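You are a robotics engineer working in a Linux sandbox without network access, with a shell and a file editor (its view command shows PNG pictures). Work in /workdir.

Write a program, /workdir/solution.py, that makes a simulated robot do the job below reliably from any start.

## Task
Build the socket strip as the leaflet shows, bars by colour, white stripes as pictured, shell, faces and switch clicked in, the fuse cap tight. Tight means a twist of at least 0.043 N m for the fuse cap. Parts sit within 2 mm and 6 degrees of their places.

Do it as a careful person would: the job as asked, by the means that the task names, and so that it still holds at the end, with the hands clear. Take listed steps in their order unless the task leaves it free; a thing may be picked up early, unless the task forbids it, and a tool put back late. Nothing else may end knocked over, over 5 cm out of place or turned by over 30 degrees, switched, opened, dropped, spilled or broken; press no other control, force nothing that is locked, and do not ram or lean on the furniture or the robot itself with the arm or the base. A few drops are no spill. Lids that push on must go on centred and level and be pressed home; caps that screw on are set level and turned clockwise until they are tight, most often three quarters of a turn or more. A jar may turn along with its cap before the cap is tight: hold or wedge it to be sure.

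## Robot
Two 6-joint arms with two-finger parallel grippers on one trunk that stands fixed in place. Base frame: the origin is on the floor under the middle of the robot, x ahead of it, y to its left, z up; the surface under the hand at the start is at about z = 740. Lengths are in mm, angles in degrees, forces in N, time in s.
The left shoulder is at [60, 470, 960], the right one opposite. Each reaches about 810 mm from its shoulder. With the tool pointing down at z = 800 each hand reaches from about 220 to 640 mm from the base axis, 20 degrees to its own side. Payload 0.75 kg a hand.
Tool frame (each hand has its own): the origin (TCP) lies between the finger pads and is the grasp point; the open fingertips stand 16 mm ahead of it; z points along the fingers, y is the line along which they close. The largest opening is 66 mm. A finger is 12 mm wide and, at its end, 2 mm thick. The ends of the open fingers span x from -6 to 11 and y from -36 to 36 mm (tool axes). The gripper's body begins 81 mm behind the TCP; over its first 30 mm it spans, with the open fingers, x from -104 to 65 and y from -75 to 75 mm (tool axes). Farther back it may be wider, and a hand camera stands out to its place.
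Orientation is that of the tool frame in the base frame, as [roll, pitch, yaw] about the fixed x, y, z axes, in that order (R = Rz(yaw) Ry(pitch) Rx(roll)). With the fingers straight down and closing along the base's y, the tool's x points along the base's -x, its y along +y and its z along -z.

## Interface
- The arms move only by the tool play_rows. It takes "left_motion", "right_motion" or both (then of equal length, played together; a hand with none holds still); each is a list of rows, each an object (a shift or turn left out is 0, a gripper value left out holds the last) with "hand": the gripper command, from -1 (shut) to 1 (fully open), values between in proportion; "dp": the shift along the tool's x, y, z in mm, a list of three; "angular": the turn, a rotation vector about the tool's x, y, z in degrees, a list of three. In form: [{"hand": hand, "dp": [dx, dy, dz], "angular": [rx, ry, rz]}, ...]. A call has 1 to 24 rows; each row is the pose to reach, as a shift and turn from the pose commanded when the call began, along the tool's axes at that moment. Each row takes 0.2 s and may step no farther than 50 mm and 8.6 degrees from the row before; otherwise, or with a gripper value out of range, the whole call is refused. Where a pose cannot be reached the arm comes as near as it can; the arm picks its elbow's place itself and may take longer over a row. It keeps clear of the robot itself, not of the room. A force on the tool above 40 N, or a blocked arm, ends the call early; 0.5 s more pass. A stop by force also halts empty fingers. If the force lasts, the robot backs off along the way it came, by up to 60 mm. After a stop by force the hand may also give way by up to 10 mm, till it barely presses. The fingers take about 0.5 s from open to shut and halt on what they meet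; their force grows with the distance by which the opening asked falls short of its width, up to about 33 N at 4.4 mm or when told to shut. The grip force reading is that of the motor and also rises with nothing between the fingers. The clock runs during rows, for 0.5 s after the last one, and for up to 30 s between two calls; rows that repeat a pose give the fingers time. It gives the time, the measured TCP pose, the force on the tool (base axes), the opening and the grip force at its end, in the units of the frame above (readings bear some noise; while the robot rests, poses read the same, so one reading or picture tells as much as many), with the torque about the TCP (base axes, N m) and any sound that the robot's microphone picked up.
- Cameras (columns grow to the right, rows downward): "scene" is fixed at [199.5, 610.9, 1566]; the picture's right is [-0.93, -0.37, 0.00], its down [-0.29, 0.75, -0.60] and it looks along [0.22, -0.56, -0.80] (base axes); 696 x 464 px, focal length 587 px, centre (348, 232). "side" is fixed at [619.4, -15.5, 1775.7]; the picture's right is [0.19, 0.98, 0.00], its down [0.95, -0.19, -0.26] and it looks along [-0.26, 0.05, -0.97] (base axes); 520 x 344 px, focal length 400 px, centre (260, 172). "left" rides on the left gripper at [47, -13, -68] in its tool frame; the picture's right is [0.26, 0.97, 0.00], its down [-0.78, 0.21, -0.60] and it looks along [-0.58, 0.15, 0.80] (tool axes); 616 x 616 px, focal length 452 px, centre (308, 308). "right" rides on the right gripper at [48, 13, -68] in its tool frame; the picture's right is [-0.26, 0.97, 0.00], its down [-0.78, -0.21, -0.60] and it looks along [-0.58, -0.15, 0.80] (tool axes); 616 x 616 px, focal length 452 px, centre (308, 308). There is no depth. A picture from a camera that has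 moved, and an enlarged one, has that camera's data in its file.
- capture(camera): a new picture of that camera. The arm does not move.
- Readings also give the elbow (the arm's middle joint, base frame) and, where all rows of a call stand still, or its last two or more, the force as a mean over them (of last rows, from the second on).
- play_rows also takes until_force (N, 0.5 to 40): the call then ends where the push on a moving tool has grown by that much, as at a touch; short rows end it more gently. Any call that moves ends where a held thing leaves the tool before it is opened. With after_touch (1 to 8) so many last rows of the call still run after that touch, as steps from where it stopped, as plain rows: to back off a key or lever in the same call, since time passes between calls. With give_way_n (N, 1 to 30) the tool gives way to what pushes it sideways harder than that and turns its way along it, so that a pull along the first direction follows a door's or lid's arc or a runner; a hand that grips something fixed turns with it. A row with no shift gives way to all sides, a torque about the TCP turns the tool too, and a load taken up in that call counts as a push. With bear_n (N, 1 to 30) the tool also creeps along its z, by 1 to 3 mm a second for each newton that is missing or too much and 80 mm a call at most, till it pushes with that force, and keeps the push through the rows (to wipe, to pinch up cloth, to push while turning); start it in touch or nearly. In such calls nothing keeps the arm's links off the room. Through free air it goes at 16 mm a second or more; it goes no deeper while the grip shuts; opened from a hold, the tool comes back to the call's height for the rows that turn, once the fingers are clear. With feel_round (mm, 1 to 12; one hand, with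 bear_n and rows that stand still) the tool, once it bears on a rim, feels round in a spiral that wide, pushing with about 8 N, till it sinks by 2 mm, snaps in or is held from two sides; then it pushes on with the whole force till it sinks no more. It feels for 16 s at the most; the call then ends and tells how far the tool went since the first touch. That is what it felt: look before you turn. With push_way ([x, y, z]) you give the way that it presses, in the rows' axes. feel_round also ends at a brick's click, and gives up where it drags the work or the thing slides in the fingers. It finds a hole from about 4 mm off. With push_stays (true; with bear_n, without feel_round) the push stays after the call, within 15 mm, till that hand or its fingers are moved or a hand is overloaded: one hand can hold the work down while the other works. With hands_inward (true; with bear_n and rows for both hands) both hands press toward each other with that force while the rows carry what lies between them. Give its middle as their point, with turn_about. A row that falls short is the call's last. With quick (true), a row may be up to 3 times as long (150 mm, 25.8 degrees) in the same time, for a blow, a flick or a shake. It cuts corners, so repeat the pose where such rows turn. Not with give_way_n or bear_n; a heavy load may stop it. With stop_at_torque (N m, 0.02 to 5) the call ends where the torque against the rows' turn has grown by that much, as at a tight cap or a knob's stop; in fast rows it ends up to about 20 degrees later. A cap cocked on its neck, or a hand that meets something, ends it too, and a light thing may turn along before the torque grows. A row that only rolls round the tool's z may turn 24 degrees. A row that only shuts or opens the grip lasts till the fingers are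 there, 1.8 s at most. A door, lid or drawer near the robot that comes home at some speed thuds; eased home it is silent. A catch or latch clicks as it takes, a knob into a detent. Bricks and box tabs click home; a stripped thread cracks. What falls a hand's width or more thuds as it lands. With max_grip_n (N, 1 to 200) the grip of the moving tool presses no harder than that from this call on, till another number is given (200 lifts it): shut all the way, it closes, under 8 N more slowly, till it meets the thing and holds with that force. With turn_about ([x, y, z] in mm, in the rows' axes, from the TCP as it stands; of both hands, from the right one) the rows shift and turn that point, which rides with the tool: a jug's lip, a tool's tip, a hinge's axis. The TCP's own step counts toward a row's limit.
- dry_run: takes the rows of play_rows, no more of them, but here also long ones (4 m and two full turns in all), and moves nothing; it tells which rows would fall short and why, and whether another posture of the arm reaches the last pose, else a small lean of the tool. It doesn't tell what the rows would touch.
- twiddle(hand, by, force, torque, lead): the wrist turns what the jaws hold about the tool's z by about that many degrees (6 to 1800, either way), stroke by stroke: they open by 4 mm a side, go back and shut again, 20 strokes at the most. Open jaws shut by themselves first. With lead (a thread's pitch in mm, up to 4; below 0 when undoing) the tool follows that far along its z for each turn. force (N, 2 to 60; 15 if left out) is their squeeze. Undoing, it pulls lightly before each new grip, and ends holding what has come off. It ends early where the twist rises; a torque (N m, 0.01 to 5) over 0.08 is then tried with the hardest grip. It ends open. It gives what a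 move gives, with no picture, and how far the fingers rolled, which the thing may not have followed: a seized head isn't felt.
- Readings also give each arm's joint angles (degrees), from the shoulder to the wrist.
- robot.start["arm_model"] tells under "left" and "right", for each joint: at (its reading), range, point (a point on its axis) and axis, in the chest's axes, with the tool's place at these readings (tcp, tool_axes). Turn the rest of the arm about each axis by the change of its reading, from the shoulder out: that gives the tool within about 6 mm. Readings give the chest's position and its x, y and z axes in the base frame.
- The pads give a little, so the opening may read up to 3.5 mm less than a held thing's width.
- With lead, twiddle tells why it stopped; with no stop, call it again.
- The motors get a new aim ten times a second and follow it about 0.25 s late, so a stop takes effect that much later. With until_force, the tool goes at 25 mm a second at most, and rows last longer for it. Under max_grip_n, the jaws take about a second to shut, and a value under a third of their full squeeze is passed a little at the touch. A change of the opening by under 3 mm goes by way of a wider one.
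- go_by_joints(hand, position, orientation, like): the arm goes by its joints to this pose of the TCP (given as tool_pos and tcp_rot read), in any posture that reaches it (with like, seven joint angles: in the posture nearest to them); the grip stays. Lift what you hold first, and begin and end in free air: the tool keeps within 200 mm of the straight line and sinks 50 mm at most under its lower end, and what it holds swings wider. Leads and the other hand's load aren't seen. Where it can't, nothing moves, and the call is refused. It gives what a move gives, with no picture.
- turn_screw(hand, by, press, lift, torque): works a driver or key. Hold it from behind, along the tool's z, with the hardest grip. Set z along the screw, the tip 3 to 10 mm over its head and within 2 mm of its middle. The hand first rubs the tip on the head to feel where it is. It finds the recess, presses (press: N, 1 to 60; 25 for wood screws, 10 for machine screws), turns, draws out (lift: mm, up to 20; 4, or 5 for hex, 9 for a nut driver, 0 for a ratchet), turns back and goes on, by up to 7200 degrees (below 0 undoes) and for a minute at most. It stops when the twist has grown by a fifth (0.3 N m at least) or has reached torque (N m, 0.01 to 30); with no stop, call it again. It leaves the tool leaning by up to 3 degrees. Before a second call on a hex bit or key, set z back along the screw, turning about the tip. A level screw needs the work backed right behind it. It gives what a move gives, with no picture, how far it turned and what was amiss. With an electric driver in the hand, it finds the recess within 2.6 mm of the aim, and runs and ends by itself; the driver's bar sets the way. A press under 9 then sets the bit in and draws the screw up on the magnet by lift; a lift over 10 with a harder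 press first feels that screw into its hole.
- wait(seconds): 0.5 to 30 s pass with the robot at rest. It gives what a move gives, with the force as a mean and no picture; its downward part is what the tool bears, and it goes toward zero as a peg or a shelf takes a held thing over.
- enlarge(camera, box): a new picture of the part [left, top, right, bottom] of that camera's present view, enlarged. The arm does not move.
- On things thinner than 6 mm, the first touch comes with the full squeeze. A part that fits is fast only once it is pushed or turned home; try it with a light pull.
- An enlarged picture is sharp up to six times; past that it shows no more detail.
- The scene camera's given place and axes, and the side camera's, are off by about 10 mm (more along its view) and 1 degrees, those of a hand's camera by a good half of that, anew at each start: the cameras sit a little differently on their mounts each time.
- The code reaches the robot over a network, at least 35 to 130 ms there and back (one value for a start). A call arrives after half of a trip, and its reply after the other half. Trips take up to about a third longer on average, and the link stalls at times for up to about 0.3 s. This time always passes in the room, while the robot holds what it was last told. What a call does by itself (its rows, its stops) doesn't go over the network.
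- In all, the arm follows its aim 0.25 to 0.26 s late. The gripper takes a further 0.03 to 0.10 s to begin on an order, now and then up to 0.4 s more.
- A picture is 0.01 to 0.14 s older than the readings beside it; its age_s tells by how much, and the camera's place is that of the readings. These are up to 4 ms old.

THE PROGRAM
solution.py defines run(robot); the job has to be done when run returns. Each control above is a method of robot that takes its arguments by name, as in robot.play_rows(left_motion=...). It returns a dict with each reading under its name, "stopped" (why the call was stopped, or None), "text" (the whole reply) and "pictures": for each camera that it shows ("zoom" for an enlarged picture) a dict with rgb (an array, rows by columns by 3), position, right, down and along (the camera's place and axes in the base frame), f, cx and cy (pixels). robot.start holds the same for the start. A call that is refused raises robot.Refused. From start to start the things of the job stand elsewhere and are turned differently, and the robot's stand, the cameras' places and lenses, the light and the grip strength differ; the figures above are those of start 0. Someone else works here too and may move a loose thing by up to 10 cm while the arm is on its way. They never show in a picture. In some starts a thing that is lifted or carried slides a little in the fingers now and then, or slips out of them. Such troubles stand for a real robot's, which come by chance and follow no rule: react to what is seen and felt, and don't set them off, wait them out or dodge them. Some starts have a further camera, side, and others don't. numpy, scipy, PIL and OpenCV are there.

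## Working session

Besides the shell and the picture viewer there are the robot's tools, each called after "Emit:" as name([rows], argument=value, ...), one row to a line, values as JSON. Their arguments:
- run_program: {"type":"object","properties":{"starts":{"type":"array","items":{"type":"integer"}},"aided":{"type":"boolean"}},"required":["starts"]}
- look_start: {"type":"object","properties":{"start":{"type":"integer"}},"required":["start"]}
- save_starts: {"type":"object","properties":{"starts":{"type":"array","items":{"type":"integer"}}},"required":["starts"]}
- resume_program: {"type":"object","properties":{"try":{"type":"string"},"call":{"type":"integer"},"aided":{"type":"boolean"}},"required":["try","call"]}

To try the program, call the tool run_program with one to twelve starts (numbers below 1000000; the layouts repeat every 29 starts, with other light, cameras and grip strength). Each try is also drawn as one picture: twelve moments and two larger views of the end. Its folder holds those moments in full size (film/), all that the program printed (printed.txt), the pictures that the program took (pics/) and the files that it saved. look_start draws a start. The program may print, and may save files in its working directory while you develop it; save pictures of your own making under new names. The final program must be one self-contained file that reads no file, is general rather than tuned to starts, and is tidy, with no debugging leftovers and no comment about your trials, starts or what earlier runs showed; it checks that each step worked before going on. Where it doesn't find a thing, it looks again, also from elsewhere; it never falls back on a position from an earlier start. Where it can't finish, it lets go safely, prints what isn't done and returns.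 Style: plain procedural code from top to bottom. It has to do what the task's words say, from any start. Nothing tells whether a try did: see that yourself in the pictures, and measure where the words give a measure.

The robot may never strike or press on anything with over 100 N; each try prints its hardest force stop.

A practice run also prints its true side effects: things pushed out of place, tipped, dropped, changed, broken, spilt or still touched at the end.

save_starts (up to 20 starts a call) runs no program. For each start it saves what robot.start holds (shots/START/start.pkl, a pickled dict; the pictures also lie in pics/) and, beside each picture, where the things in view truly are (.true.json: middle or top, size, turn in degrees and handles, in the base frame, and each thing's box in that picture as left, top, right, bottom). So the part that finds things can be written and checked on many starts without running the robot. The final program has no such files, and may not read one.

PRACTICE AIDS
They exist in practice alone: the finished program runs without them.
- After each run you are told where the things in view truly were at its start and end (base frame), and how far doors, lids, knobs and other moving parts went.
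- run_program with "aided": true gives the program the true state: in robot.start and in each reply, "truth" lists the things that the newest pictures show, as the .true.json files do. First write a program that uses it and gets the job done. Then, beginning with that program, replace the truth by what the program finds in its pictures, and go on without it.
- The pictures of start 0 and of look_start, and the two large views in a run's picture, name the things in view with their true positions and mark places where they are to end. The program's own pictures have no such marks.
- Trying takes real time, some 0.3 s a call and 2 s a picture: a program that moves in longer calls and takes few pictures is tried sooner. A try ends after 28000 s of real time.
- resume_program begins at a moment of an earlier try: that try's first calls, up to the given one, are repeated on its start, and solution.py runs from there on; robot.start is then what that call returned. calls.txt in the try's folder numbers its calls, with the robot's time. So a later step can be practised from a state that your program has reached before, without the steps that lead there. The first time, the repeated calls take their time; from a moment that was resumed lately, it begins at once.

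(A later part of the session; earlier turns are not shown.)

```bash
cd /workdir; cat src/40_vision.py src/50_survey.py
```

```text
# ---------------------------------------------------------------------------- fitting models

WIDE = ((2, 6), (2, 4), (1, 5), (1, 3), (0, 4), (0, 2))  # pyramid level, reach in its pixels
NARROW = WIDE[2:]


def camera_pose(picture):
    axes = np.array([picture["right"], picture["down"], picture["along"]]).T
    return pose(picture["position"], Rotation.from_matrix(axes).as_matrix())


def make_view(hand, picture):
    view = dict(hand=hand, rgb=picture["rgb"], f=picture["f"], width=ARM[hand]["width"],
                centre=np.array([picture["cx"], picture["cy"]]) - 0.5,
                q=joints_at(hand, camera_pose(picture) @ inv(ARM[hand]["given_mount"])))
    update_view(view)
    return view


def update_view(view):
    """Sets the view's camera pose by the calibration, and masks the fingers."""
    hand = view["hand"]
    view["tool"] = true_pose(hand, view["q"])
    view["camera"] = view["tool"] @ mount(hand)
    view["free"] = np.ones(view["rgb"].shape[:2], np.uint8)
    for side in (-1, 1):
        for backs in ((0, 45), (45, 72)):
            corners = []
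            for back in backs:
                rear, front, inner, outer = finger_section(view["width"], back)
                corners += [(x, side * y, 16 - back) for y in (inner, outer)
                            for x in (rear, front + 8 * (back > 45))]
            pixels = project(view, apply(view["tool"], np.array(corners))).clip(-9000, 9000)
            cv2.fillConvexPoly(view["free"], cv2.convexHull(np.round(pixels).astype(np.int32)), 0)
    view["free"] = cv2.erode(view["free"], np.ones((9, 9), np.uint8))


def snap(hand, point=None, radius=0):
    """A new view; given a point, enlarged to this radius around it."""
    if point is None:
        return make_view(hand, STATE["robot"].capture(camera=hand)["pictures"][hand])
    lens = ARM[hand]["lens"]
    p = apply(inv(tool(hand) @ mount(hand)), point)
    size = lens["size"]
    half = np.clip(lens["f"] * radius / p[2], size / 10, size / 2)
    u, v = np.clip(p[:2] / p[2] * lens["f"] + [lens["cx"], lens["cy"]], half, size - half)
    part = [int(u - half), int(v - half), int(u - half) + int(2 * half), int(v - half) + int(2 * half)]
    return make_view(hand, STATE["robot"].enlarge(camera=hand, box=part)["pictures"]["zoom"])


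def snap_blank(hand):
    """A view without a picture, to tell what the camera would see."""
    lens = ARM[hand]["lens"]
    view = dict(hand=hand, rgb=np.zeros((lens["size"],) * 2), f=lens["f"], width=ARM[hand]["width"],
                centre=np.array([lens["cx"], lens["cy"]]), q=ARM[hand]["q"])
    update_view(view)
    return view


def pyramid(view, level):
    if "levels" not in view:
        view["levels"] = [cv2.GaussianBlur(np.log(view["rgb"].astype(np.float32) + 20), (0, 0), 0.7)]
    while len(view["levels"]) <= level:
        view["levels"].append(cv2.pyrDown(view["levels"][-1]))
    return view["levels"][level]


def project(view, points):
    Q = apply(inv(view["camera"]), points)
    return Q[..., :2] / np.maximum(Q[..., 2:], 1) * view["f"] + view["centre"]


def in_sight(view, pixels):
    u, v = np.round(pixels).clip(-1, 9999).astype(int).T
    rows, columns = view["free"].shape
    seen = (u > 3) & (v > 3) & (u < columns - 4) & (v < rows - 4)
    seen[seen] = view["free"][v[seen], u[seen]] > 0
    return seen


def edge_normals(Q, D):
    """Unit normals in the picture of edges with these places and directions in the camera frame."""
    tangent = D[..., :2] - Q[..., :2] / Q[..., 2:] * D[..., 2:]
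    return unit(tangent)[..., ::-1] * [1, -1], norm(tangent, axis=-1)


def edges_in_view(view, model, T, screens=()):
    """The model's edges that are in sight: points, pixels, normals there and weights."""
    eye = view["camera"][:3, 3]
    P, D, W = visible_edges(model, apply(inv(T), eye))
    P, R = apply(T, P), view["camera"][:3, :3]
    Q = (P - eye) @ R
    normal, length = edge_normals(Q, D @ T[:3, :3].T @ R)
    pixels = project(view, P)
    keep = in_sight(view, pixels) & (length > 0.15) & (Q[:, 2] > 20)
    for kind, place in screens:
        back = inv(place)
        ahead = P[keep] + 0.8 * unit(eye - P[keep])
        keep[keep] = ~screened(MODEL[kind], apply(back, ahead), apply(back, eye))
    return P[keep], pixels[keep], normal[keep], W[keep]


def edge_candidates(view, pixels, normal, level, reach):
    """Offsets and strengths of the three strongest edges along each normal."""
    steps = np.arange(-reach - 2, reach + 3)
    tangent = normal[:, ::-1] * [1, -1]
    grid = (pixels[:, None, None] / 2**level + steps[:, None] * normal[:, None, None]
            + np.array([-1.5, 0, 1.5])[:, None, None] * tangent[:, None, None])
    profile = cv2.remap(pyramid(view, level), grid.reshape(len(pixels), -1, 2).astype(np.float32), None,
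                        cv2.INTER_LINEAR, borderMode=cv2.BORDER_REPLICATE)
    profile = profile.reshape(len(pixels), 3, -1, 3).mean(1)
    slope = norm(profile[:, 2:] - profile[:, :-2], axis=2)
    a, b, c = slope[:, :-2], slope[:, 1:-1], slope[:, 2:]
    strength = np.where((b >= a) & (b > c), b, 0)
    offset = steps[2:-2] + np.clip(0.5 * (a - c) / np.minimum(a - 2 * b + c, -1e-6), -1, 1)
    best = np.argsort(-strength, 1)[:, :3]
    return np.take_along_axis(offset, best, 1) * 2**level, np.take_along_axis(strength, best, 1)


def belief(shift, turn, axes=np.eye(3)):
    """The weight of a prior pose that is known to within this shift and turn along the axes."""
    weight = np.zeros((6, 6))
    weight[:3, :3] = axes / np.square(shift) @ axes.T
    weight[3:, 3:] = axes / np.square(turn) @ axes.T
    return weight


def pixel_slopes(view, P, normal, centre):
    """How far edges move along their normals as their body shifts, and turns about the centre."""
    Q = apply(inv(view["camera"]), P)
    slope = np.c_[normal, -np.sum(normal * Q[:, :2], 1) / Q[:, 2]] * view["f"] / Q[:, 2:]
    slope = slope @ view["camera"][:3, :3].T
    return np.c_[slope, np.radians(np.cross(P - centre, slope))]


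def fit(views, model, T, prior, stages=WIDE, screens=(), expected=None):
    """Fits a model's edges to the views. Gives the pose, a score (0 to 1) and the fit's weight."""
    expected = T if expected is None else expected
    for level, reach in stages:
        centre = apply(T, model["mid"])
        drift = np.r_[centre - apply(expected, model["mid"]), turn_of(T @ inv(expected))]
        rows = []
        for view in views:
            P, pixels, normal, W = edges_in_view(view, model, T, screens)
            if len(P):
                J = pixel_slopes(view, P, normal, centre)
                rows.append((J, W) + edge_candidates(view, pixels, normal, level, reach))
        if sum(len(row[0]) for row in rows) < 12:
            return T, 0.0, np.zeros((6, 6))
        J, W, offset, strength = (np.concatenate(column) for column in zip(*rows))
        quality = (strength / (strength + 0.06)) ** 2
        step, index = np.zeros(6), np.arange(len(J))
        for scale in np.geomspace(0.7 * reach, max(0.9, 0.2 * reach), 5) * 2**level:
            match = quality / (1 + ((offset - (J @ step)[:, None]) / scale) ** 2) ** 2
            best = match.argmax(1)
            weight = match[index, best] * W * 0.25 / scale**2
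            firmness = J.T @ (J * weight[:, None])
            step = np.linalg.solve(firmness + prior, J.T @ (weight * offset[index, best]) - prior @ drift)
        T = nudged(T, step, centre)
    return T, float(match[index, best] @ W / W.sum()), firmness


def edge_maps(view, level, margin):
    """For twelve directions, how much of an edge with that normal each pixel shows."""
    gx, gy = (cv2.Sobel(pyramid(view, level), cv2.CV_32F, *d) / 4 for d in ((1, 0), (0, 1)))
    xx, xy, yy = (gx * gx).sum(2), (gx * gy).sum(2), (gy * gy).sum(2)
    strength, direction = np.sqrt(xx + yy), 0.5 * np.arctan2(2 * xy, xx - yy)
    strength = strength / (strength + 0.12) * view["free"][:: 2**level, :: 2**level]
    maps = [cv2.GaussianBlur(strength * np.cos(direction - k * np.float32(np.pi / 12)) ** 8, (0, 0), 0.7)
            for k in range(12)]
    maps = np.pad(maps, ((0, 0), (margin, margin + 1), (margin, margin + 1)))
    return np.lib.stride_tricks.sliding_window_view(maps, (2 * margin + 1,) * 2, (1, 2))


def direction_bins(normal):
    return np.round(np.arctan2(normal[..., 1], normal[..., 0]) * 12 / np.pi).astype(int) % 12


def slide(view, model, guesses, level, margin, screens=()):
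    """Slides each guess over the picture to where its edges match best; the best come first."""
    maps = edge_maps(view, level, margin)
    found = []
    for T in guesses:
        P, pixels, normal, W = edges_in_view(view, model, T, screens)
        some = slice(None, None, len(P) // 300 + 1)
        if len(P) > 12:
            u, v = np.round(pixels[some] / 2**level).astype(int).T
            score = np.tensordot(W[some], maps[direction_bins(normal[some]), v, u], 1) / W[some].sum()
            row, column = np.unravel_index(score.argmax(), score.shape)
            depth = apply(inv(view["camera"]), P)[:, 2].mean()
            shift = np.array([column - margin, row - margin, 0]) * 2**level * depth / view["f"]
            found.append((score.max(), moved(T, view["camera"][:3, :3] @ shift)))
    return [T for _, T in sorted(found, key=lambda pair: -pair[0])]


def best_fit(views, model, guesses, prior, **options):
    results = [fit(views, model, T, prior, **options) for T in guesses]
    return max(results, key=lambda result: result[1], default=(None, 0.0, None))


# ---------------------------------------------------------------------------- survey

# Where the left hand's camera looks (x, y), from how far, and the tool's yaw and tilt.
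SURVEY = ((470, 50, 400, -35, 0), (440, 90, 330, 90, -37), (440, 270, 390, -20, -20),
          (470, 60, 350, -105, -5), (460, 60, 390, 170, -35), (480, 250, 400, -175, -30))

ERROR_SIZES = np.array([0.5, 0.5, 0.5, 2.5, 2.5, 2.5, 10, 5, 5, 7, 7, 7, 1.2, 1.2, 1.2])
MAP_CELL = 2.0
MAP_XY = np.dstack(np.mgrid[200:800:MAP_CELL, -520:520:MAP_CELL])


def looking(hand, point, distance, yaw, tilt):
    """The tool pose that has the point in the middle of the picture."""
    T = downward(np.zeros(3), yaw, tilt)
    camera = T @ mount(hand)
    return moved(T, point - camera[..., :3, 2] * distance - camera[..., :3, 3])


def begin(robot):
    STATE.update(robot=robot, sightings=[])
    for hand in HANDS:
        picture = robot.start["pictures"][hand]
        ARM[hand] = dict(errors=np.zeros(15), bias=np.zeros(6), held=None,
                         given_mount=inv(read_pose(robot.start, hand)) @ camera_pose(picture),
                         lens=dict(f=picture["f"], cx=picture["cx"], cy=picture["cy"], size=len(picture["rgb"])))
    take_in(robot.start)
    for hand in HANDS:
        q = ARM[hand]["q"]
        ARM[hand]["aim"] = q - trailing(q, np.zeros(6))


def plan_view(view, picture, z):
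    """The picture laid onto the map's grid at this height, and where it is valid."""
    pixels = project(view, np.dstack([MAP_XY, np.full(MAP_XY.shape[:2], z)]))
    pixels = pixels.clip(-99, 9999).astype(np.float32)
    return (cv2.remap(picture, pixels, None, cv2.INTER_LINEAR),
            cv2.remap(view["free"], pixels, None, cv2.INTER_NEAREST).astype(np.float32))


def shell_guesses(view):
    """Places and turns of light bars of a shell's size with something darker on both sides."""
    light, valid = plan_view(view, pyramid(view, 0).min(2), BOARD_Z + 18)
    layers = cv2.resize(np.dstack([light * valid, valid]), None, fx=0.5, fy=0.5, interpolation=cv2.INTER_AREA)
    middle = cv2.resize(MAP_XY, layers.shape[1::-1], interpolation=cv2.INTER_AREA)
    grid = np.dstack(np.mgrid[-35:36, -35:36]) * 2 * MAP_CELL
    yaws, scores = np.arange(0, 180, 6), []
    for yaw in yaws:
        along, across = np.moveaxis(grid @ about(2, yaw)[:2, :2], 2, 0)
        sums = [cv2.filter2D(layers, -1, np.float32(band / band.sum()), borderType=cv2.BORDER_CONSTANT)
                for band in ((abs(along) < 128) & (abs(across - y) < half)
                             for y, half in ((0, 24), (-41, 7), (41, 7)))]
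        inner, *beside = (s[..., 0] / np.maximum(s[..., 1], 0.01) for s in sums)
        scores.append((inner - np.maximum(*beside)) * np.sqrt(sums[0][..., 1].clip(0)) * (sums[0][..., 1] > 0.3))
    score, yaw, guesses = np.max(scores, 0), yaws[np.argmax(scores, 0)], []
    for _ in range(3):
        cell = np.unravel_index(score.argmax(), score.shape)
        if score[cell] > 0.1:
            guesses.append(flat(*middle[cell], BOARD_Z, yaw[cell]))
            along, across = np.moveaxis((middle - middle[cell]) @ about(2, yaw[cell])[:2, :2], 2, 0)
            score[(abs(along) < 200) & (abs(across) < 45)] = 0
    return guesses


def note_sighting(view, name, T, firmness):
    """Keeps a fitted pose of a landmark, or of the fingers, for the calibration."""
    spread_ = inv(firmness + belief(100, 30)) + inv(belief(0.3, 0.06))
    STATE["sightings"].append(dict(hand=view["hand"], q=view["q"], name=name, seen=inv(view["camera"]) @ T,
                                   root=np.linalg.cholesky(inv(spread_)).T))


def calibrate():
    """Finds the arms' errors with which all sightings show the landmarks flat and in one place."""
    sightings = STATE["sightings"]
    names = sorted({s["name"] for s in sightings} - {"fingers"})

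    def sighted(s, errors):
        return true_pose(s["hand"], s["q"], errors) @ mount(s["hand"], errors) @ s["seen"]

    def misfit(s, x):
        errors = x[:, 15 * HANDS.index(s["hand"]):][:, :15]
        T = sighted(s, errors)
        if s["name"] == "fingers":
            expected, mid = true_pose(s["hand"], s["q"], errors), np.zeros(3)
        else:
            place = x[:, 30 + 3 * names.index(s["name"]):]
            expected, mid = flat(place[:, 0], place[:, 1], BOARD_Z, place[:, 2]), MODEL[s["name"]]["mid"]
        return np.c_[apply(T, mid) - apply(expected, mid), turn_of(T @ inv(expected))] @ s["root"].T

    x = [ARM[hand]["errors"] for hand in HANDS]
    for name in names:
        T = np.array([sighted(s, ARM[s["hand"]]["errors"]) for s in sightings if s["name"] == name])
        typical = T[np.sqrt(norm((T[:, None] - T) * [90, 90, 90, 1], axis=(2, 3))).sum(1).argmin()]
        x.append([*typical[:2, 3], yaw_of(typical)])
    x = np.concatenate(x)
    weight = 1 / np.r_[ERROR_SIZES, ERROR_SIZES, np.full(3 * len(names), 1e4)] ** 2
    for tolerance in np.r_[np.geomspace(100, 4, 7), 4]:
        trials = x + np.r_[np.zeros((1, len(x))), np.eye(len(x)) * 1e-3]
        e = np.stack([misfit(s, trials) for s in sightings], 1)
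        trust = 1 / (1 + (norm(e[0], axis=1) / tolerance) ** 2)
        e = (e * trust[:, None]).reshape(len(trials), -1)
        J = (e[1:] - e[0]).T / 1e-3
        x = x - np.linalg.solve(J.T @ J + np.diag(weight), J.T @ e[0] + weight * x)
    ARM["left"]["errors"], ARM["right"]["errors"] = x[:15], x[15:30]
    for s, value in zip(sightings, trust):
        s["trust"] = value
    return {name: flat(a, b, BOARD_Z, yaw) for name, (a, b, yaw) in zip(names, x[30:].reshape(-1, 3))}


def find_shell(view, kind, guesses, prior):
    guesses = [T @ flat(x, 0, 0, yaw) for T in guesses for yaw in (0, 180) for x in (-40, 0, 40)]
    return best_fit([view], MODEL[kind], slide(view, MODEL[kind], guesses, 1, 14)[:3], prior)


def fused(views, pictures, z):
    """The mean of the views' pictures on the map."""
    layers = [plan_view(view, picture, z) for view, picture in zip(views, pictures)]
    count = sum(valid for _, valid in layers)
    return sum(layer * valid for layer, valid in layers) / np.maximum(count, 1), count > 0


def on_map(T, kind, margin=0):
    """The map's cells under a thing that lies flat."""
    local = (MAP_XY - T[:2, 3]) @ T[:2, :2]
    model = MODEL[kind]
    return ((local > model["low"][:2] - margin) & (local < model["high"][:2] + margin)).all(2)


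def find_board(views, shell):
    """The board is the patch that has the colour of the shell's surroundings."""
    around = on_map(shell, "lower", 45) & ~on_map(shell, "lower", 20)
    layers = [plan_view(view, pyramid(view, 0), BOARD_Z) for view in views]
    votes = count = 0
    for layer, valid in layers:
        ring = layer[around & (valid > 0)]
        if len(ring) > 300:
            darker = ring[ring[:, 1] <= np.median(ring[:, 1])]
            change = layer - np.median(darker, 0)
            alike = (abs(change[..., 1]) < 0.4) & (abs(change[..., 2] - change[..., 0]) < 0.12)
            votes, count = votes + alike * valid, count + valid
    patch = cv2.morphologyEx(np.uint8(votes > count / 2), cv2.MORPH_OPEN, np.ones((5, 5), np.uint8))
    labels = cv2.connectedComponents(patch)[1]
    cells = MAP_XY[labels == np.bincount(labels[around & (patch > 0)]).argmax()]
    middle, (length, width), yaw = cv2.minAreaRect(cells.astype(np.float32))
    guess = flat(*middle, BOARD_Z, yaw + 90 * (width > length))
    guesses = [guess @ flat(x, y, 0) for x in (0, -20, 20) for y in (0, -20, 20)]
    return best_fit(views, MODEL["board"], guesses, belief([20, 20, 0.1], [0.01, 0.01, 3]))[0]


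def sight_landmarks(views, places):
    """Fits the landmarks and the fingers anew in each view, and calibrates by them."""
    STATE["sightings"] = []
    for view in views:
        for name, place in places.items():
            screens = [(other, T) for other, T in places.items() if other not in (name, "board")]
            T, score, firmness = fit([view], MODEL[name], place, belief(10, 2), screens=screens)
            if score > 0.4:
                note_sighting(view, name, T, firmness)
        whole = dict(view, free=np.ones_like(view["free"]))
        T, score, firmness = fit([whole], finger_model(view["width"]), view["tool"], belief(3, 1))
        if score > 0.55:
            note_sighting(view, "fingers", T, firmness)
    places = calibrate()
    for view in views:
        update_view(view)
    return places


def calibrate_by(views):
    """Calibrates both arms by the shells and the board, and gives the places of these."""
    STATE["sightings"] = []
    for view in views:
        guesses = shell_guesses(view)
        found = {kind: find_shell(view, kind, guesses, belief(30, 6)) for kind in ("lower", "upper")}
        for kind, (T, score, firmness) in found.items():
            rivals = [other for U, other, _ in found.values()
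                      if other > score > 0 and norm(U[:2, 3] - T[:2, 3]) < 60]
            if score > 0.5 and not rivals:
                note_sighting(view, kind, T, firmness)
    if {s["name"] for s in STATE["sightings"]} != {"lower", "upper"}:
        return None
    places = calibrate()
    for view in views:
        update_view(view)
    places = sight_landmarks(views, places)
    places = sight_landmarks(views, dict(places, board=find_board(views, places["lower"])))
    for hand in HANDS:
        trusted = [s["name"] for s in STATE["sightings"] if s["hand"] == hand and s["trust"] > 0.5]
        if "fingers" not in trusted or len(trusted) - trusted.count("fingers") < 6:
            return None
    return places if len(places) == 3 else None


def survey_views(hand, shift=(0, 0)):
    views, side = [], SIDE[hand]
    for x, y, distance, yaw, tilt in SURVEY:
        goal = looking(hand, np.array([x + shift[0], side * y + shift[1], BOARD_Z]), distance, side * yaw, tilt)
        if within_range(joints_for(hand, goal)):
            bring(hand, goal)
            views.append(snap(hand))
    return views


def look_at(point, radius, toward=Z, hands=HANDS, unlike=(), distance=190):
    """A close view of the point, from about the given direction and not from those of others."""
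    yaw, tilt = (a.ravel() for a in np.meshgrid(np.arange(0, 360, 15), np.arange(-45, 31, 7.5)))
    options = []
    for hand in hands:
        poses = looking(hand, point, distance, yaw, tilt)
        back = -(poses @ mount(hand))[:, :3, 2]
        lowest = apply(poses, carried_points(hand))[..., 2].min(1)
        poses = moved(poses, back * (np.maximum(BOARD_Z + 80 - lowest, 0) / back[:, 2])[:, None])
        q = joints_for(hand, poses)
        cost = angle_between(back, toward) + 0.12 * abs(q - ARM[hand]["q"]).max(1)
        cost += 25 * (hand != STATE.get("active")) + 1000 * ~within_range(q, 3)
        cost += 4 * np.maximum(angle_between(back, Z) - 45, 0)
        for view in unlike:
            cost += 3 * np.maximum(40 - angle_between(back, view["camera"][:3, 3] - point), 0)
        options.append((cost.min(), hand, poses[cost.argmin()]))
    cost, hand, goal = min(options, key=lambda option: option[0])
    if cost >= 1000:
        raise OutOfReach("no camera reaches the place %s" % point.round())
    bring(hand, goal)
    return snap(hand, point, radius)
```

```bash
cd /workdir; cat src/60_finding.py
```

```text
# ---------------------------------------------------------------------------- finding the parts

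PAINT = {"face": "blue", "shutter": "orange", "switch": "red", "inlet": "black", "holder": "black",
         "cap": "black", "fuse": "white"}
SLEEVES = {"brown bar": "orange", "green bar": "green", "blue bar": "blue"}
LEAST_MERIT = {"blue": 0.45, "orange": 0.3, "red": 0.22, "black": 0.09, "white": 0.09, "green": 0.3}
LOOSE = ("inlet", "holder", "switch", "cap", *("%s %d" % (kind, k) for kind in ("shutter", "face") for k in (1, 2, 3)))
# The middle and half width of each colour's hue, and its least saturation.
HUES = {"blue": (230, 14, 0.25), "orange": (16, 7, 0.3), "red": (0, 9, 0.25), "wood": (34, 9, 0.15),
        "green": (115, 30, 0.25)}
# Places on a part that are lighter (1) or darker (-1) than the rest of it.
SPOTS = {"face": ([(x, 19, 15.6) for x in (-8, 0, 8)], 1),
         "inlet": ([(-8.4, y, z) for y, z in PINS], 1),
         "cap": ([(x, y, -0.3) for x in (-1, 1) for y in (-1, 1)], -1)}


def paint_of(name):
    return SLEEVES.get(name) or PAINT.get(THING[name]["kind"], "white")


def balance_white(views):
    """Takes each camera's white from the upper shell."""
    top = on_map(THING["upper"]["pose"], "upper", -4)
    for hand in HANDS:
        layers = [plan_view(view, view["rgb"], BOARD_Z + 23) for view in views if view["hand"] == hand]
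        pixels = np.concatenate([layer[top & (valid > 0)] for layer, valid in layers])
        ARM[hand]["white"] = np.median(pixels, 0)


def ramp(value, zero, one):
    return np.clip((value - zero) / (one - zero), 0, 1).astype(np.float32)


def colours(view):
    """For each colour of the parts, how well every pixel matches it (0 to 1)."""
    if "colours" not in view:
        smooth = cv2.GaussianBlur(view["rgb"].astype(np.float32), (0, 0), 0.8)
        balanced = smooth / np.float32(ARM[view["hand"]]["white"])
        hue, saturation, value = cv2.split(cv2.cvtColor(balanced, cv2.COLOR_RGB2HSV))
        view["colours"] = {
            name: ramp(abs((hue - middle + 180) % 360 - 180), half + 2, half - 2) * ramp(saturation, least, least + 0.1)
            for name, (middle, half, least) in HUES.items()}
        small = cv2.resize(value, None, fx=113 / view["f"], fy=113 / view["f"], interpolation=cv2.INTER_AREA)
        usual = cv2.resize(cv2.medianBlur(np.uint8(np.clip(160 * small, 0, 255)), 25), value.shape) / 160
        darker = np.log((usual + 0.03) / (value + 0.03))
        grey = ramp(saturation - 0.02 / (value + 0.01), 0.16, 0.08)
        view["colours"]["black"] = grey * (ramp(value, 0.5, 0.3) + ramp(darker, 0.1, 0.5)) / 2
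        view["colours"]["white"] = grey * ramp(darker, -0.1, -0.4)
    return view["colours"]


def directions(count):
    """Unit vectors spread evenly over the sphere."""
    k = np.arange(count)
    return about(2, 137.5 * k) @ about(1, np.degrees(np.arccos((2 * k + 1) / count - 1))) @ Z


def turned_alike(kind, turns, R, degrees):
    """Which of the turns leave the part standing as R does, to within this angle."""
    alike = alike_seats(kind, pose(R=R))[:, :3, :3]
    return (turns.reshape(-1, 9) @ alike.reshape(-1, 9).T).max(1) > 1 + 2 * np.cos(np.radians(degrees))


@lru_cache(None)
def turns_of(kind):
    """Orientations of the part all round, without those that look alike."""
    tilts = np.array([swing(down, -Z) for down in np.r_[-np.eye(3)[::-1], np.eye(3), directions(180)]])
    turns = (about(2, np.arange(0, 360, 12)) @ tilts[:, None]).reshape(-1, 3, 3)
    keep = np.ones(len(turns), bool)
    for k, R in enumerate(turns):
        if keep[k]:
            keep[k + 1:] &= ~turned_alike(kind, turns[k + 1:], R, 10)
    return turns[keep]


@lru_cache(None)
def aspects_of(kind):
    """For eyes all round the part, a sample of the edges in sight and the length of them all."""
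    model, eyes, samples = MODEL[kind], directions(400), []
    for eye in eyes:
        P, D, W = visible_edges(model, model["mid"] + 190 * eye)
        some = np.searchsorted(np.cumsum(W), (spread(96, 1)[:, 0] + 1) / 2 * W.sum())
        samples.append((P[some] - model["mid"], D[some], W.sum() * model["spacing"]))
    return eyes, *map(np.array, zip(*samples))


def coloured_edge_maps(view, colour, point, cell, margin):
    """Edge maps round the point with pixels of this size. Edges near the colour count most."""
    zoom = apply(inv(view["camera"]), point)[2] / view["f"] / cell
    small = [cv2.resize(layer, None, fx=zoom, fy=zoom, interpolation=cv2.INTER_AREA)
             for layer in (pyramid(view, 0), colours(view)[colour], np.float32(view["free"]))]
    weight = small[2] * (0.3 + 0.7 * cv2.dilate(small[1], np.ones((3, 3))))
    return edge_maps(dict(levels=small[:1], free=weight), 0, margin), zoom


def search(views, kind, colour, point, count=24):
    """Poses near the point, resting on the table, in which the part's edges match the views best."""
    model, turns = MODEL[kind], turns_of(kind)
    eyes, points, ways, lengths = aspects_of(kind)
    cell = norm(model["high"] - model["low"]) / 36
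    lift = -(turns[:, 2] @ (hull_of(kind) - model["mid"]).T).min(1)
    middles = point * [1, 1, 0] + ((TABLE_Z + BOARD_Z) / 2 + lift[:, None]) * Z
    shifts = np.mgrid[-10:11, -10:11, -3:4].reshape(3, -1).T * [cell, cell, 2.3]
    total = np.zeros((len(turns), len(shifts)), np.float32)
    for view in views:
        maps, zoom = coloured_edge_maps(view, colour, point, cell, 14)
        column, row = np.round((project(view, point + shifts) - project(view, point)) * zoom + 14).clip(0, 28).astype(int).T
        back = inv(view["camera"]) @ pose(middles, turns)
        aspect = (inv(back)[:, :3, 3] @ eyes.T).argmax(1)
        Q = apply(back, points[aspect])
        bins = direction_bins(edge_normals(Q, ways[aspect] @ back[:, :3, :3].transpose(0, 2, 1))[0])
        pixels = (Q[..., :2] / Q[..., 2:] * view["f"] + view["centre"] + 0.5) * zoom
        u, v = np.moveaxis(pixels.astype(int).clip(0, maps.shape[1] - 1), 2, 0)
        for k in range(len(turns)):
            total[k] += (maps[bins[k], v[k], u[k]].mean(0)[row, column] - 0.07) * lengths[aspect[k]]
    score, guesses = total.max(1), []
    for _ in range(count):
        k = score.argmax()
        guesses.append(pose(middles[k] + shifts[total[k].argmax()] - turns[k] @ model["mid"], turns[k]))
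        score[turned_alike(kind, turns, turns[k], 18)] = -np.inf
    return guesses


def corners_of(shape):
    form, _, low, high = shape
    ring = about(2, np.arange(45, 405, 90 if form == "box" else 22.5))[:, :, 0] * (2**0.5 if form == "box" else 1)
    return (low + high) / 2 + np.r_[ring + Z, ring - Z] * (high - low) / 2


def silhouette(view, kind, T):
    """The pixels that the coloured blocks of the part cover."""
    drawn = np.zeros(view["free"].shape, np.uint8)
    for shape in MODEL[kind]["shapes"][{"switch": 1, "bar": 4}.get(kind, 0):]:
        if shape[1]:
            pixels = project(view, apply(T, corners_of(shape))).clip(-999, 9999).astype(np.int32)
            cv2.fillConvexPoly(drawn, cv2.convexHull(pixels), 1)
    return drawn


def colour_match(view, kind, colour, T):
    """How much more of the part's colour there is within its outline than just outside."""
    drawn, layer = silhouette(view, kind, T), colours(view)[colour]
    size = int(view["f"] * 5 / apply(inv(view["camera"]), T[:3, 3])[2]) | 1
    around = cv2.dilate(drawn, np.ones((size, size), np.uint8)) - drawn
    within, outside = (cv2.mean(layer, mask * view["free"])[0] for mask in (drawn, around))
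    return (within - outside) * (0.1 if colour in ("black", "white") else 0.5)


def spot_match(view, kind, T):
    """How well the part's light or dark spots show (-1 to 1)."""
    if kind not in SPOTS:
        return 0
    spots, sign = np.array(SPOTS[kind][0], float), SPOTS[kind][1]
    pixels = project(view, apply(T, spots))
    seen = in_sight(view, pixels) & ~screened(MODEL[kind], spots, apply(inv(T), view["camera"][:3, 3]))
    if not seen.any():
        return 0
    light, (u, v) = pyramid(view, 0).min(2), np.round(pixels[seen]).astype(int).T
    usual = np.median(light[silhouette(view, kind, T) > 0])
    return np.tanh(2 * sign * (light[v, u] - usual)).sum() / len(spots)


def lying_flat(kind, T):
    """The nearest pose with a side of the part level, and the angle to it."""
    k = abs(T[2, :3]).argmax()
    turn = turn_of(swing(T[:3, k] * np.sign(T[2, k]), Z))
    return nudged(T, np.r_[0, 0, 0, turn], apply(T, MODEL[kind]["mid"])), norm(turn)


def fit_resting(views, kind, T, stages):
    """Fits a loose part; one that is nearly level is taken to be level."""
    level, angle = lying_flat(kind, T)
    if angle < 7:
        return fit(views, MODEL[kind], level, belief(3, [0.05, 0.05, 10]), stages)[:2]
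    return fit(views, MODEL[kind], T, belief(3, 10), stages)[:2]


def merit(views, kind, colour, T):
    """How well a fitted pose explains the views. Parts rest on something, mostly upright."""
    model, values = MODEL[kind], []
    for view in views:
        U, score, _ = fit([view], model, T, belief(0.7, 0.5), WIDE[3:])
        length = edges_in_view(view, model, U)[3].sum() * model["spacing"]
        values.append((score - 0.2) * length / (6 * norm(model["high"] - model["low"]))
                      + colour_match(view, kind, colour, U) + 0.12 * spot_match(view, kind, U))
    lowest = apply(T, hull_of(kind))[:, 2].min()
    return (np.mean(values) + 0.01 * T[2, 2] + 0.02 * (lying_flat(kind, T)[1] < 1)
            - 0.03 * abs(lowest - np.clip(lowest, TABLE_Z - 2, BOARD_Z + 2)))


def variants(kind, T):
    """Poses that are easily taken for this one."""
    mid = MODEL[kind]["mid"]
    turns = {"holder": about(2, np.arange(15, 90, 15)), "inlet": about(0, [90, 180, 270]),
             "face": about(2, [90, 180, 270]), "cap": about(0, [180])}.get(kind, [])
    return [T @ pose(mid - R @ mid, R) for R in turns]


def recognise(views, kind, colour, point):
    """The merit and the pose of this kind of part, taken for what lies at the point."""
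    fits = [fit_resting(views, kind, T, WIDE[:4]) for T in search(views, kind, colour, point)]
    poses = [T for T, _ in sorted(fits, key=lambda pair: -pair[1])[:8]]
    for _ in range(2):
        poses = [fit_resting(views, kind, T, WIDE[2:5])[0] for T in poses]
        value, T = max(((merit(views, kind, colour, T), T) for T in poses), key=lambda pair: pair[0])
        poses = [T, lying_flat(kind, T)[0], *variants(kind, T)]
    return value, T


def vacant(colour):
    """The map's cells where no known thing could be taken for a part of this colour."""
    free = np.ones(MAP_XY.shape[:2], bool)
    for thing in THING.values():
        alike = colour in ("black", "white", PAINT.get(thing["kind"])) or thing["kind"] == "bar"
        if alike and thing["pose"] is not None:
            corners = apply(thing["pose"], hull_of(thing["kind"]))[:, :2]
            cells = np.round((corners - MAP_XY[0, 0]) / MAP_CELL).astype(np.int32)[:, ::-1]
            free &= cv2.fillConvexPoly(np.zeros(free.shape, np.uint8), cv2.convexHull(cells.copy()), 1) == 0
    return free


def blobs(views, colour):
    """Places where a patch of this colour and of a part's size lies, with its clearness."""
    layer, seen = fused(views, [colours(view)[colour] for view in views], BOARD_Z + 5)
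    layer = np.float32(layer * ndimage.binary_erosion(vacant(colour), iterations=2, border_value=1))
    size = {"blue": 18, "black": 8}.get(colour, 7) / MAP_CELL
    middle = cv2.GaussianBlur(layer, (0, 0), size / 2)
    around = [ndimage.shift(middle, 3 * size * about(2, a)[:2, 0], order=0) for a in range(0, 360, 15)]
    score = (middle - np.minimum(around[:12], around[12:]).max(0)) * seen
    beyond = abs((MAP_XY - STATE["board"][:2, 3]) @ STATE["board"][:2, :2]) - MODEL["board"]["high"][:2]
    score *= ramp(beyond.max(2), 250, 50)
    found = []
    while score.max() > 0.08 and len(found) < 16:
        cell = np.unravel_index(score.argmax(), score.shape)
        found.append((score[cell], np.r_[MAP_XY[cell], BOARD_Z + 5]))
        score[norm(MAP_XY - MAP_XY[cell], axis=2) < 2.2 * size * MAP_CELL] = 0
    return found


def examine(point, names):
    """Looks closely at the point, and gives the pose to that one of these parts that lies there."""
    kinds = sorted({THING[name]["kind"] for name in names})
    colour = paint_of(names[0])
    least, views = LEAST_MERIT[colour], []
    for count in (3, 2):
        for _ in range(count):
            views.append(look_at(point, max(map(radius_of, names)) + 18, unlike=views[-3:]))
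        value, T, kind = max(((*recognise(views, kind, colour, point), kind) for kind in kinds), key=lambda found: found[0])
        point = apply(T, MODEL[kind]["mid"])
        say("examine", kind, round(value, 2), point, "tilt", angle_between(T[:3, 2], Z).round(), yaw_of(T).round())
        if not least / 2 < value < least + 0.06:
            break
    taken = [name for name, thing in THING.items() if thing["kind"] == kind != "bar" and thing["pose"] is not None
             and norm(middle_of(name) - point) < radius_of(name) / 2]
    if value < least or taken:
        return
    if kind == "inlet":
        views.append(look_at(point, 35, toward=unit(0.9 * Z - T[:3, 0])))
        T = recognise(views, kind, colour, point)[1]
    name = next(name for name in names if THING[name]["kind"] == kind)
    lowest = apply(T, hull_of(kind))[:, 2].min()
    for level in (TABLE_Z, BOARD_Z):
        if abs(lowest - level) < 1.8:
            T = moved(T, (level - lowest) * Z)
    THING[name]["pose"] = T
    note(name, views[-1], T, value, np.eye(6))


def missing(names):
    return [name for name in names if THING[name]["pose"] is None]


def find_parts(views, names, near=None):
    """Examines the patches of the parts' colours, the clearest first, until all are found."""
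    for colour in sorted(set(map(paint_of, names)), reverse=True):
        alike = [name for name in names if paint_of(name) == colour]
        found = blobs(views, colour)
        if near is not None:
            found.sort(key=lambda blob: -blob[0] / (1 + (norm(blob[1] - near) / 150) ** 2))
        for _, point in found:
            if missing(alike) and vacant(colour)[tuple(np.int32((point[:2] - MAP_XY[0, 0]) / MAP_CELL))]:
                with suppress(OutOfReach):
                    examine(point, missing(alike))


def whiteness(views, point):
    """How much of something light and grey, as the fuse is, the views show round the point."""
    layer = fused(views, [colours(view)["white"] for view in views], point[2])[0]
    return layer[norm(MAP_XY - point[:2], axis=2) < 8].sum()


def find_stands(views):
    """Finds the wooden rack and block on the board, and the bars and the fuse that stand in them."""
    wood = fused(views, [colours(view)["wood"] for view in views], BOARD_Z + 10)[0] > 0.5
    wood = ndimage.binary_fill_holes(wood & on_map(STATE["board"], "board", -8))
    labels, count = ndimage.label(ndimage.binary_opening(wood, iterations=4))
    boxes = [cv2.minAreaRect(np.float32(MAP_XY[labels == k + 1])) for k in range(count)]
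    for kind in ("rack", "block"):
        model = MODEL[kind]
        misfits = [norm(sorted(size)[::-1] - (model["high"] - model["low"])[:2]) for _, size, _ in boxes]
        if min(misfits, default=99) > 40:
            raise Trouble("the %s is not to be seen" % kind)
        middle, (length, width), yaw = boxes[np.argmin(misfits)]
        guesses = [flat(*middle, BOARD_Z, yaw + 90 * (width > length) + turn) @ flat(-model["mid"][0], 0, 0)
                   for turn in (0, 180)]
        view = look_at(np.r_[middle, BOARD_Z + 10], 100, distance=240)
        guess = max(guesses, key=lambda T: whiteness(views, apply(T, 30 * Z)))
        THING[kind]["pose"] = fit([view], model, guess, belief([5, 5, 0.3], [0.1, 0.1, 3]))[0]
        note(kind, view, THING[kind]["pose"], 0, np.eye(6))
        if kind == "rack":
            find_bars(view)
    THING["fuse"]["pose"] = moved(THING["block"]["pose"], 2 * Z)


def find_bars(view):
    """Tells by their sleeves' colours which bar stands in which slot of the rack."""
    slots = THING["rack"]["pose"] @ flat(0, np.array([-35, 0, 35]), 2)
    sleeves = np.mgrid[-36:37:8, -2:3, 13:14].reshape(3, -1).T
    u, v = np.moveaxis(project(view, apply(slots, sleeves)).astype(int).clip(0, len(view["free"]) - 1), 2, 0)
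    for name in missing(SLEEVES):
        share = colours(view)[SLEEVES[name]][v, u].mean(1)
        say(name, np.round(share * 100))
        if share.max() > 0.2:
            THING[name]["pose"] = slots[share.argmax()]


def find_flat(name):
    """Finds a big flat thing that may no longer be where it was."""
    thing, views = THING[name], []
    model, last = MODEL[thing["kind"]], thing["pose"]
    others = [middle_of(other) for other in ("lower", "upper") if other != name and other in THING]
    guesses = list(last @ flat(*np.mgrid[-70:71:70, -70:71:70, 0:1, -48:49:6].reshape(4, -1)))
    free = [hand for hand in HANDS if not ARM[hand]["held"]]
    for hands in (free, HANDS, HANDS):
        with suppress(OutOfReach):
            views.append(look_at(last[:3, 3], 400, hands=hands, unlike=views, distance=360))
            slid = [T for T in slide(views[-1], model, guesses, 2, 14) if all(norm(T[:3, 3] - p) > 40 for p in others)]
            found = []
            for guess in [last] + slid[:10]:
                set_pose(name, guess)
                found.append(fit(views[-1:], model, guess, belief([30, 30, 0.3], [0.2, 0.2, 6]), WIDE, screens_for(name)))
            T, score, _ = max(found, key=lambda result: result[1])
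            set_pose(name, last)
            note(name, views[-1], T, score, np.eye(6))
            if score > 0.45:
                return set_pose(name, flat(*T[:2, 3], last[2, 3], yaw_of(T)))
    raise Trouble("the %s is not to be seen" % name)


def find_again(name):
    """Finds a thing that has shifted or fallen: first round its last place, then all over the table."""
    if name in ("lower", "upper"):
        return find_flat(name)
    near = middle_of(name) * [1, 1, 0] + (BOARD_Z + 5) * Z
    THING[name]["pose"], views = None, []
    if name in SLEEVES:
        find_flat("rack")
        find_bars(look_at(middle_of("rack"), 100, distance=240))
    if missing([name]):
        for _ in range(3):
            views.append(look_at(near, 400, unlike=views, distance=330))
        find_parts(views, [name], near)
    if missing([name]):
        find_parts(survey_views("left") + survey_views("right"), [name], near)
    if missing([name]):
        raise Trouble("the %s is not to be seen" % name)


def survey():
    """Calibrates the arms and finds everything, with a second and third round from other places."""
    for name in ("lower", "upper", "rack", "block", "fuse", *SLEEVES, *LOOSE):
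        THING[name] = dict(kind=next(word for word in name.split() if word in MODEL), pose=None)
    for shift in ((0, 0), (-30, 40), (20, -50)):
        views = survey_views("left", shift) + survey_views("right", shift)
        if missing(["lower"]):
            places = calibrate_by(views)
            if places is None:
                continue
            STATE["board"] = places["board"]
            THING["lower"]["pose"], THING["upper"]["pose"] = places["lower"], places["upper"]
            balance_white(views)
        with suppress(Trouble):
            if missing(["rack", "block", *SLEEVES]):
                find_stands(views)
            find_parts(views, missing(LOOSE))
        if not missing(THING):
            return
    raise Trouble("not found: " + ", ".join(missing(THING)))
```

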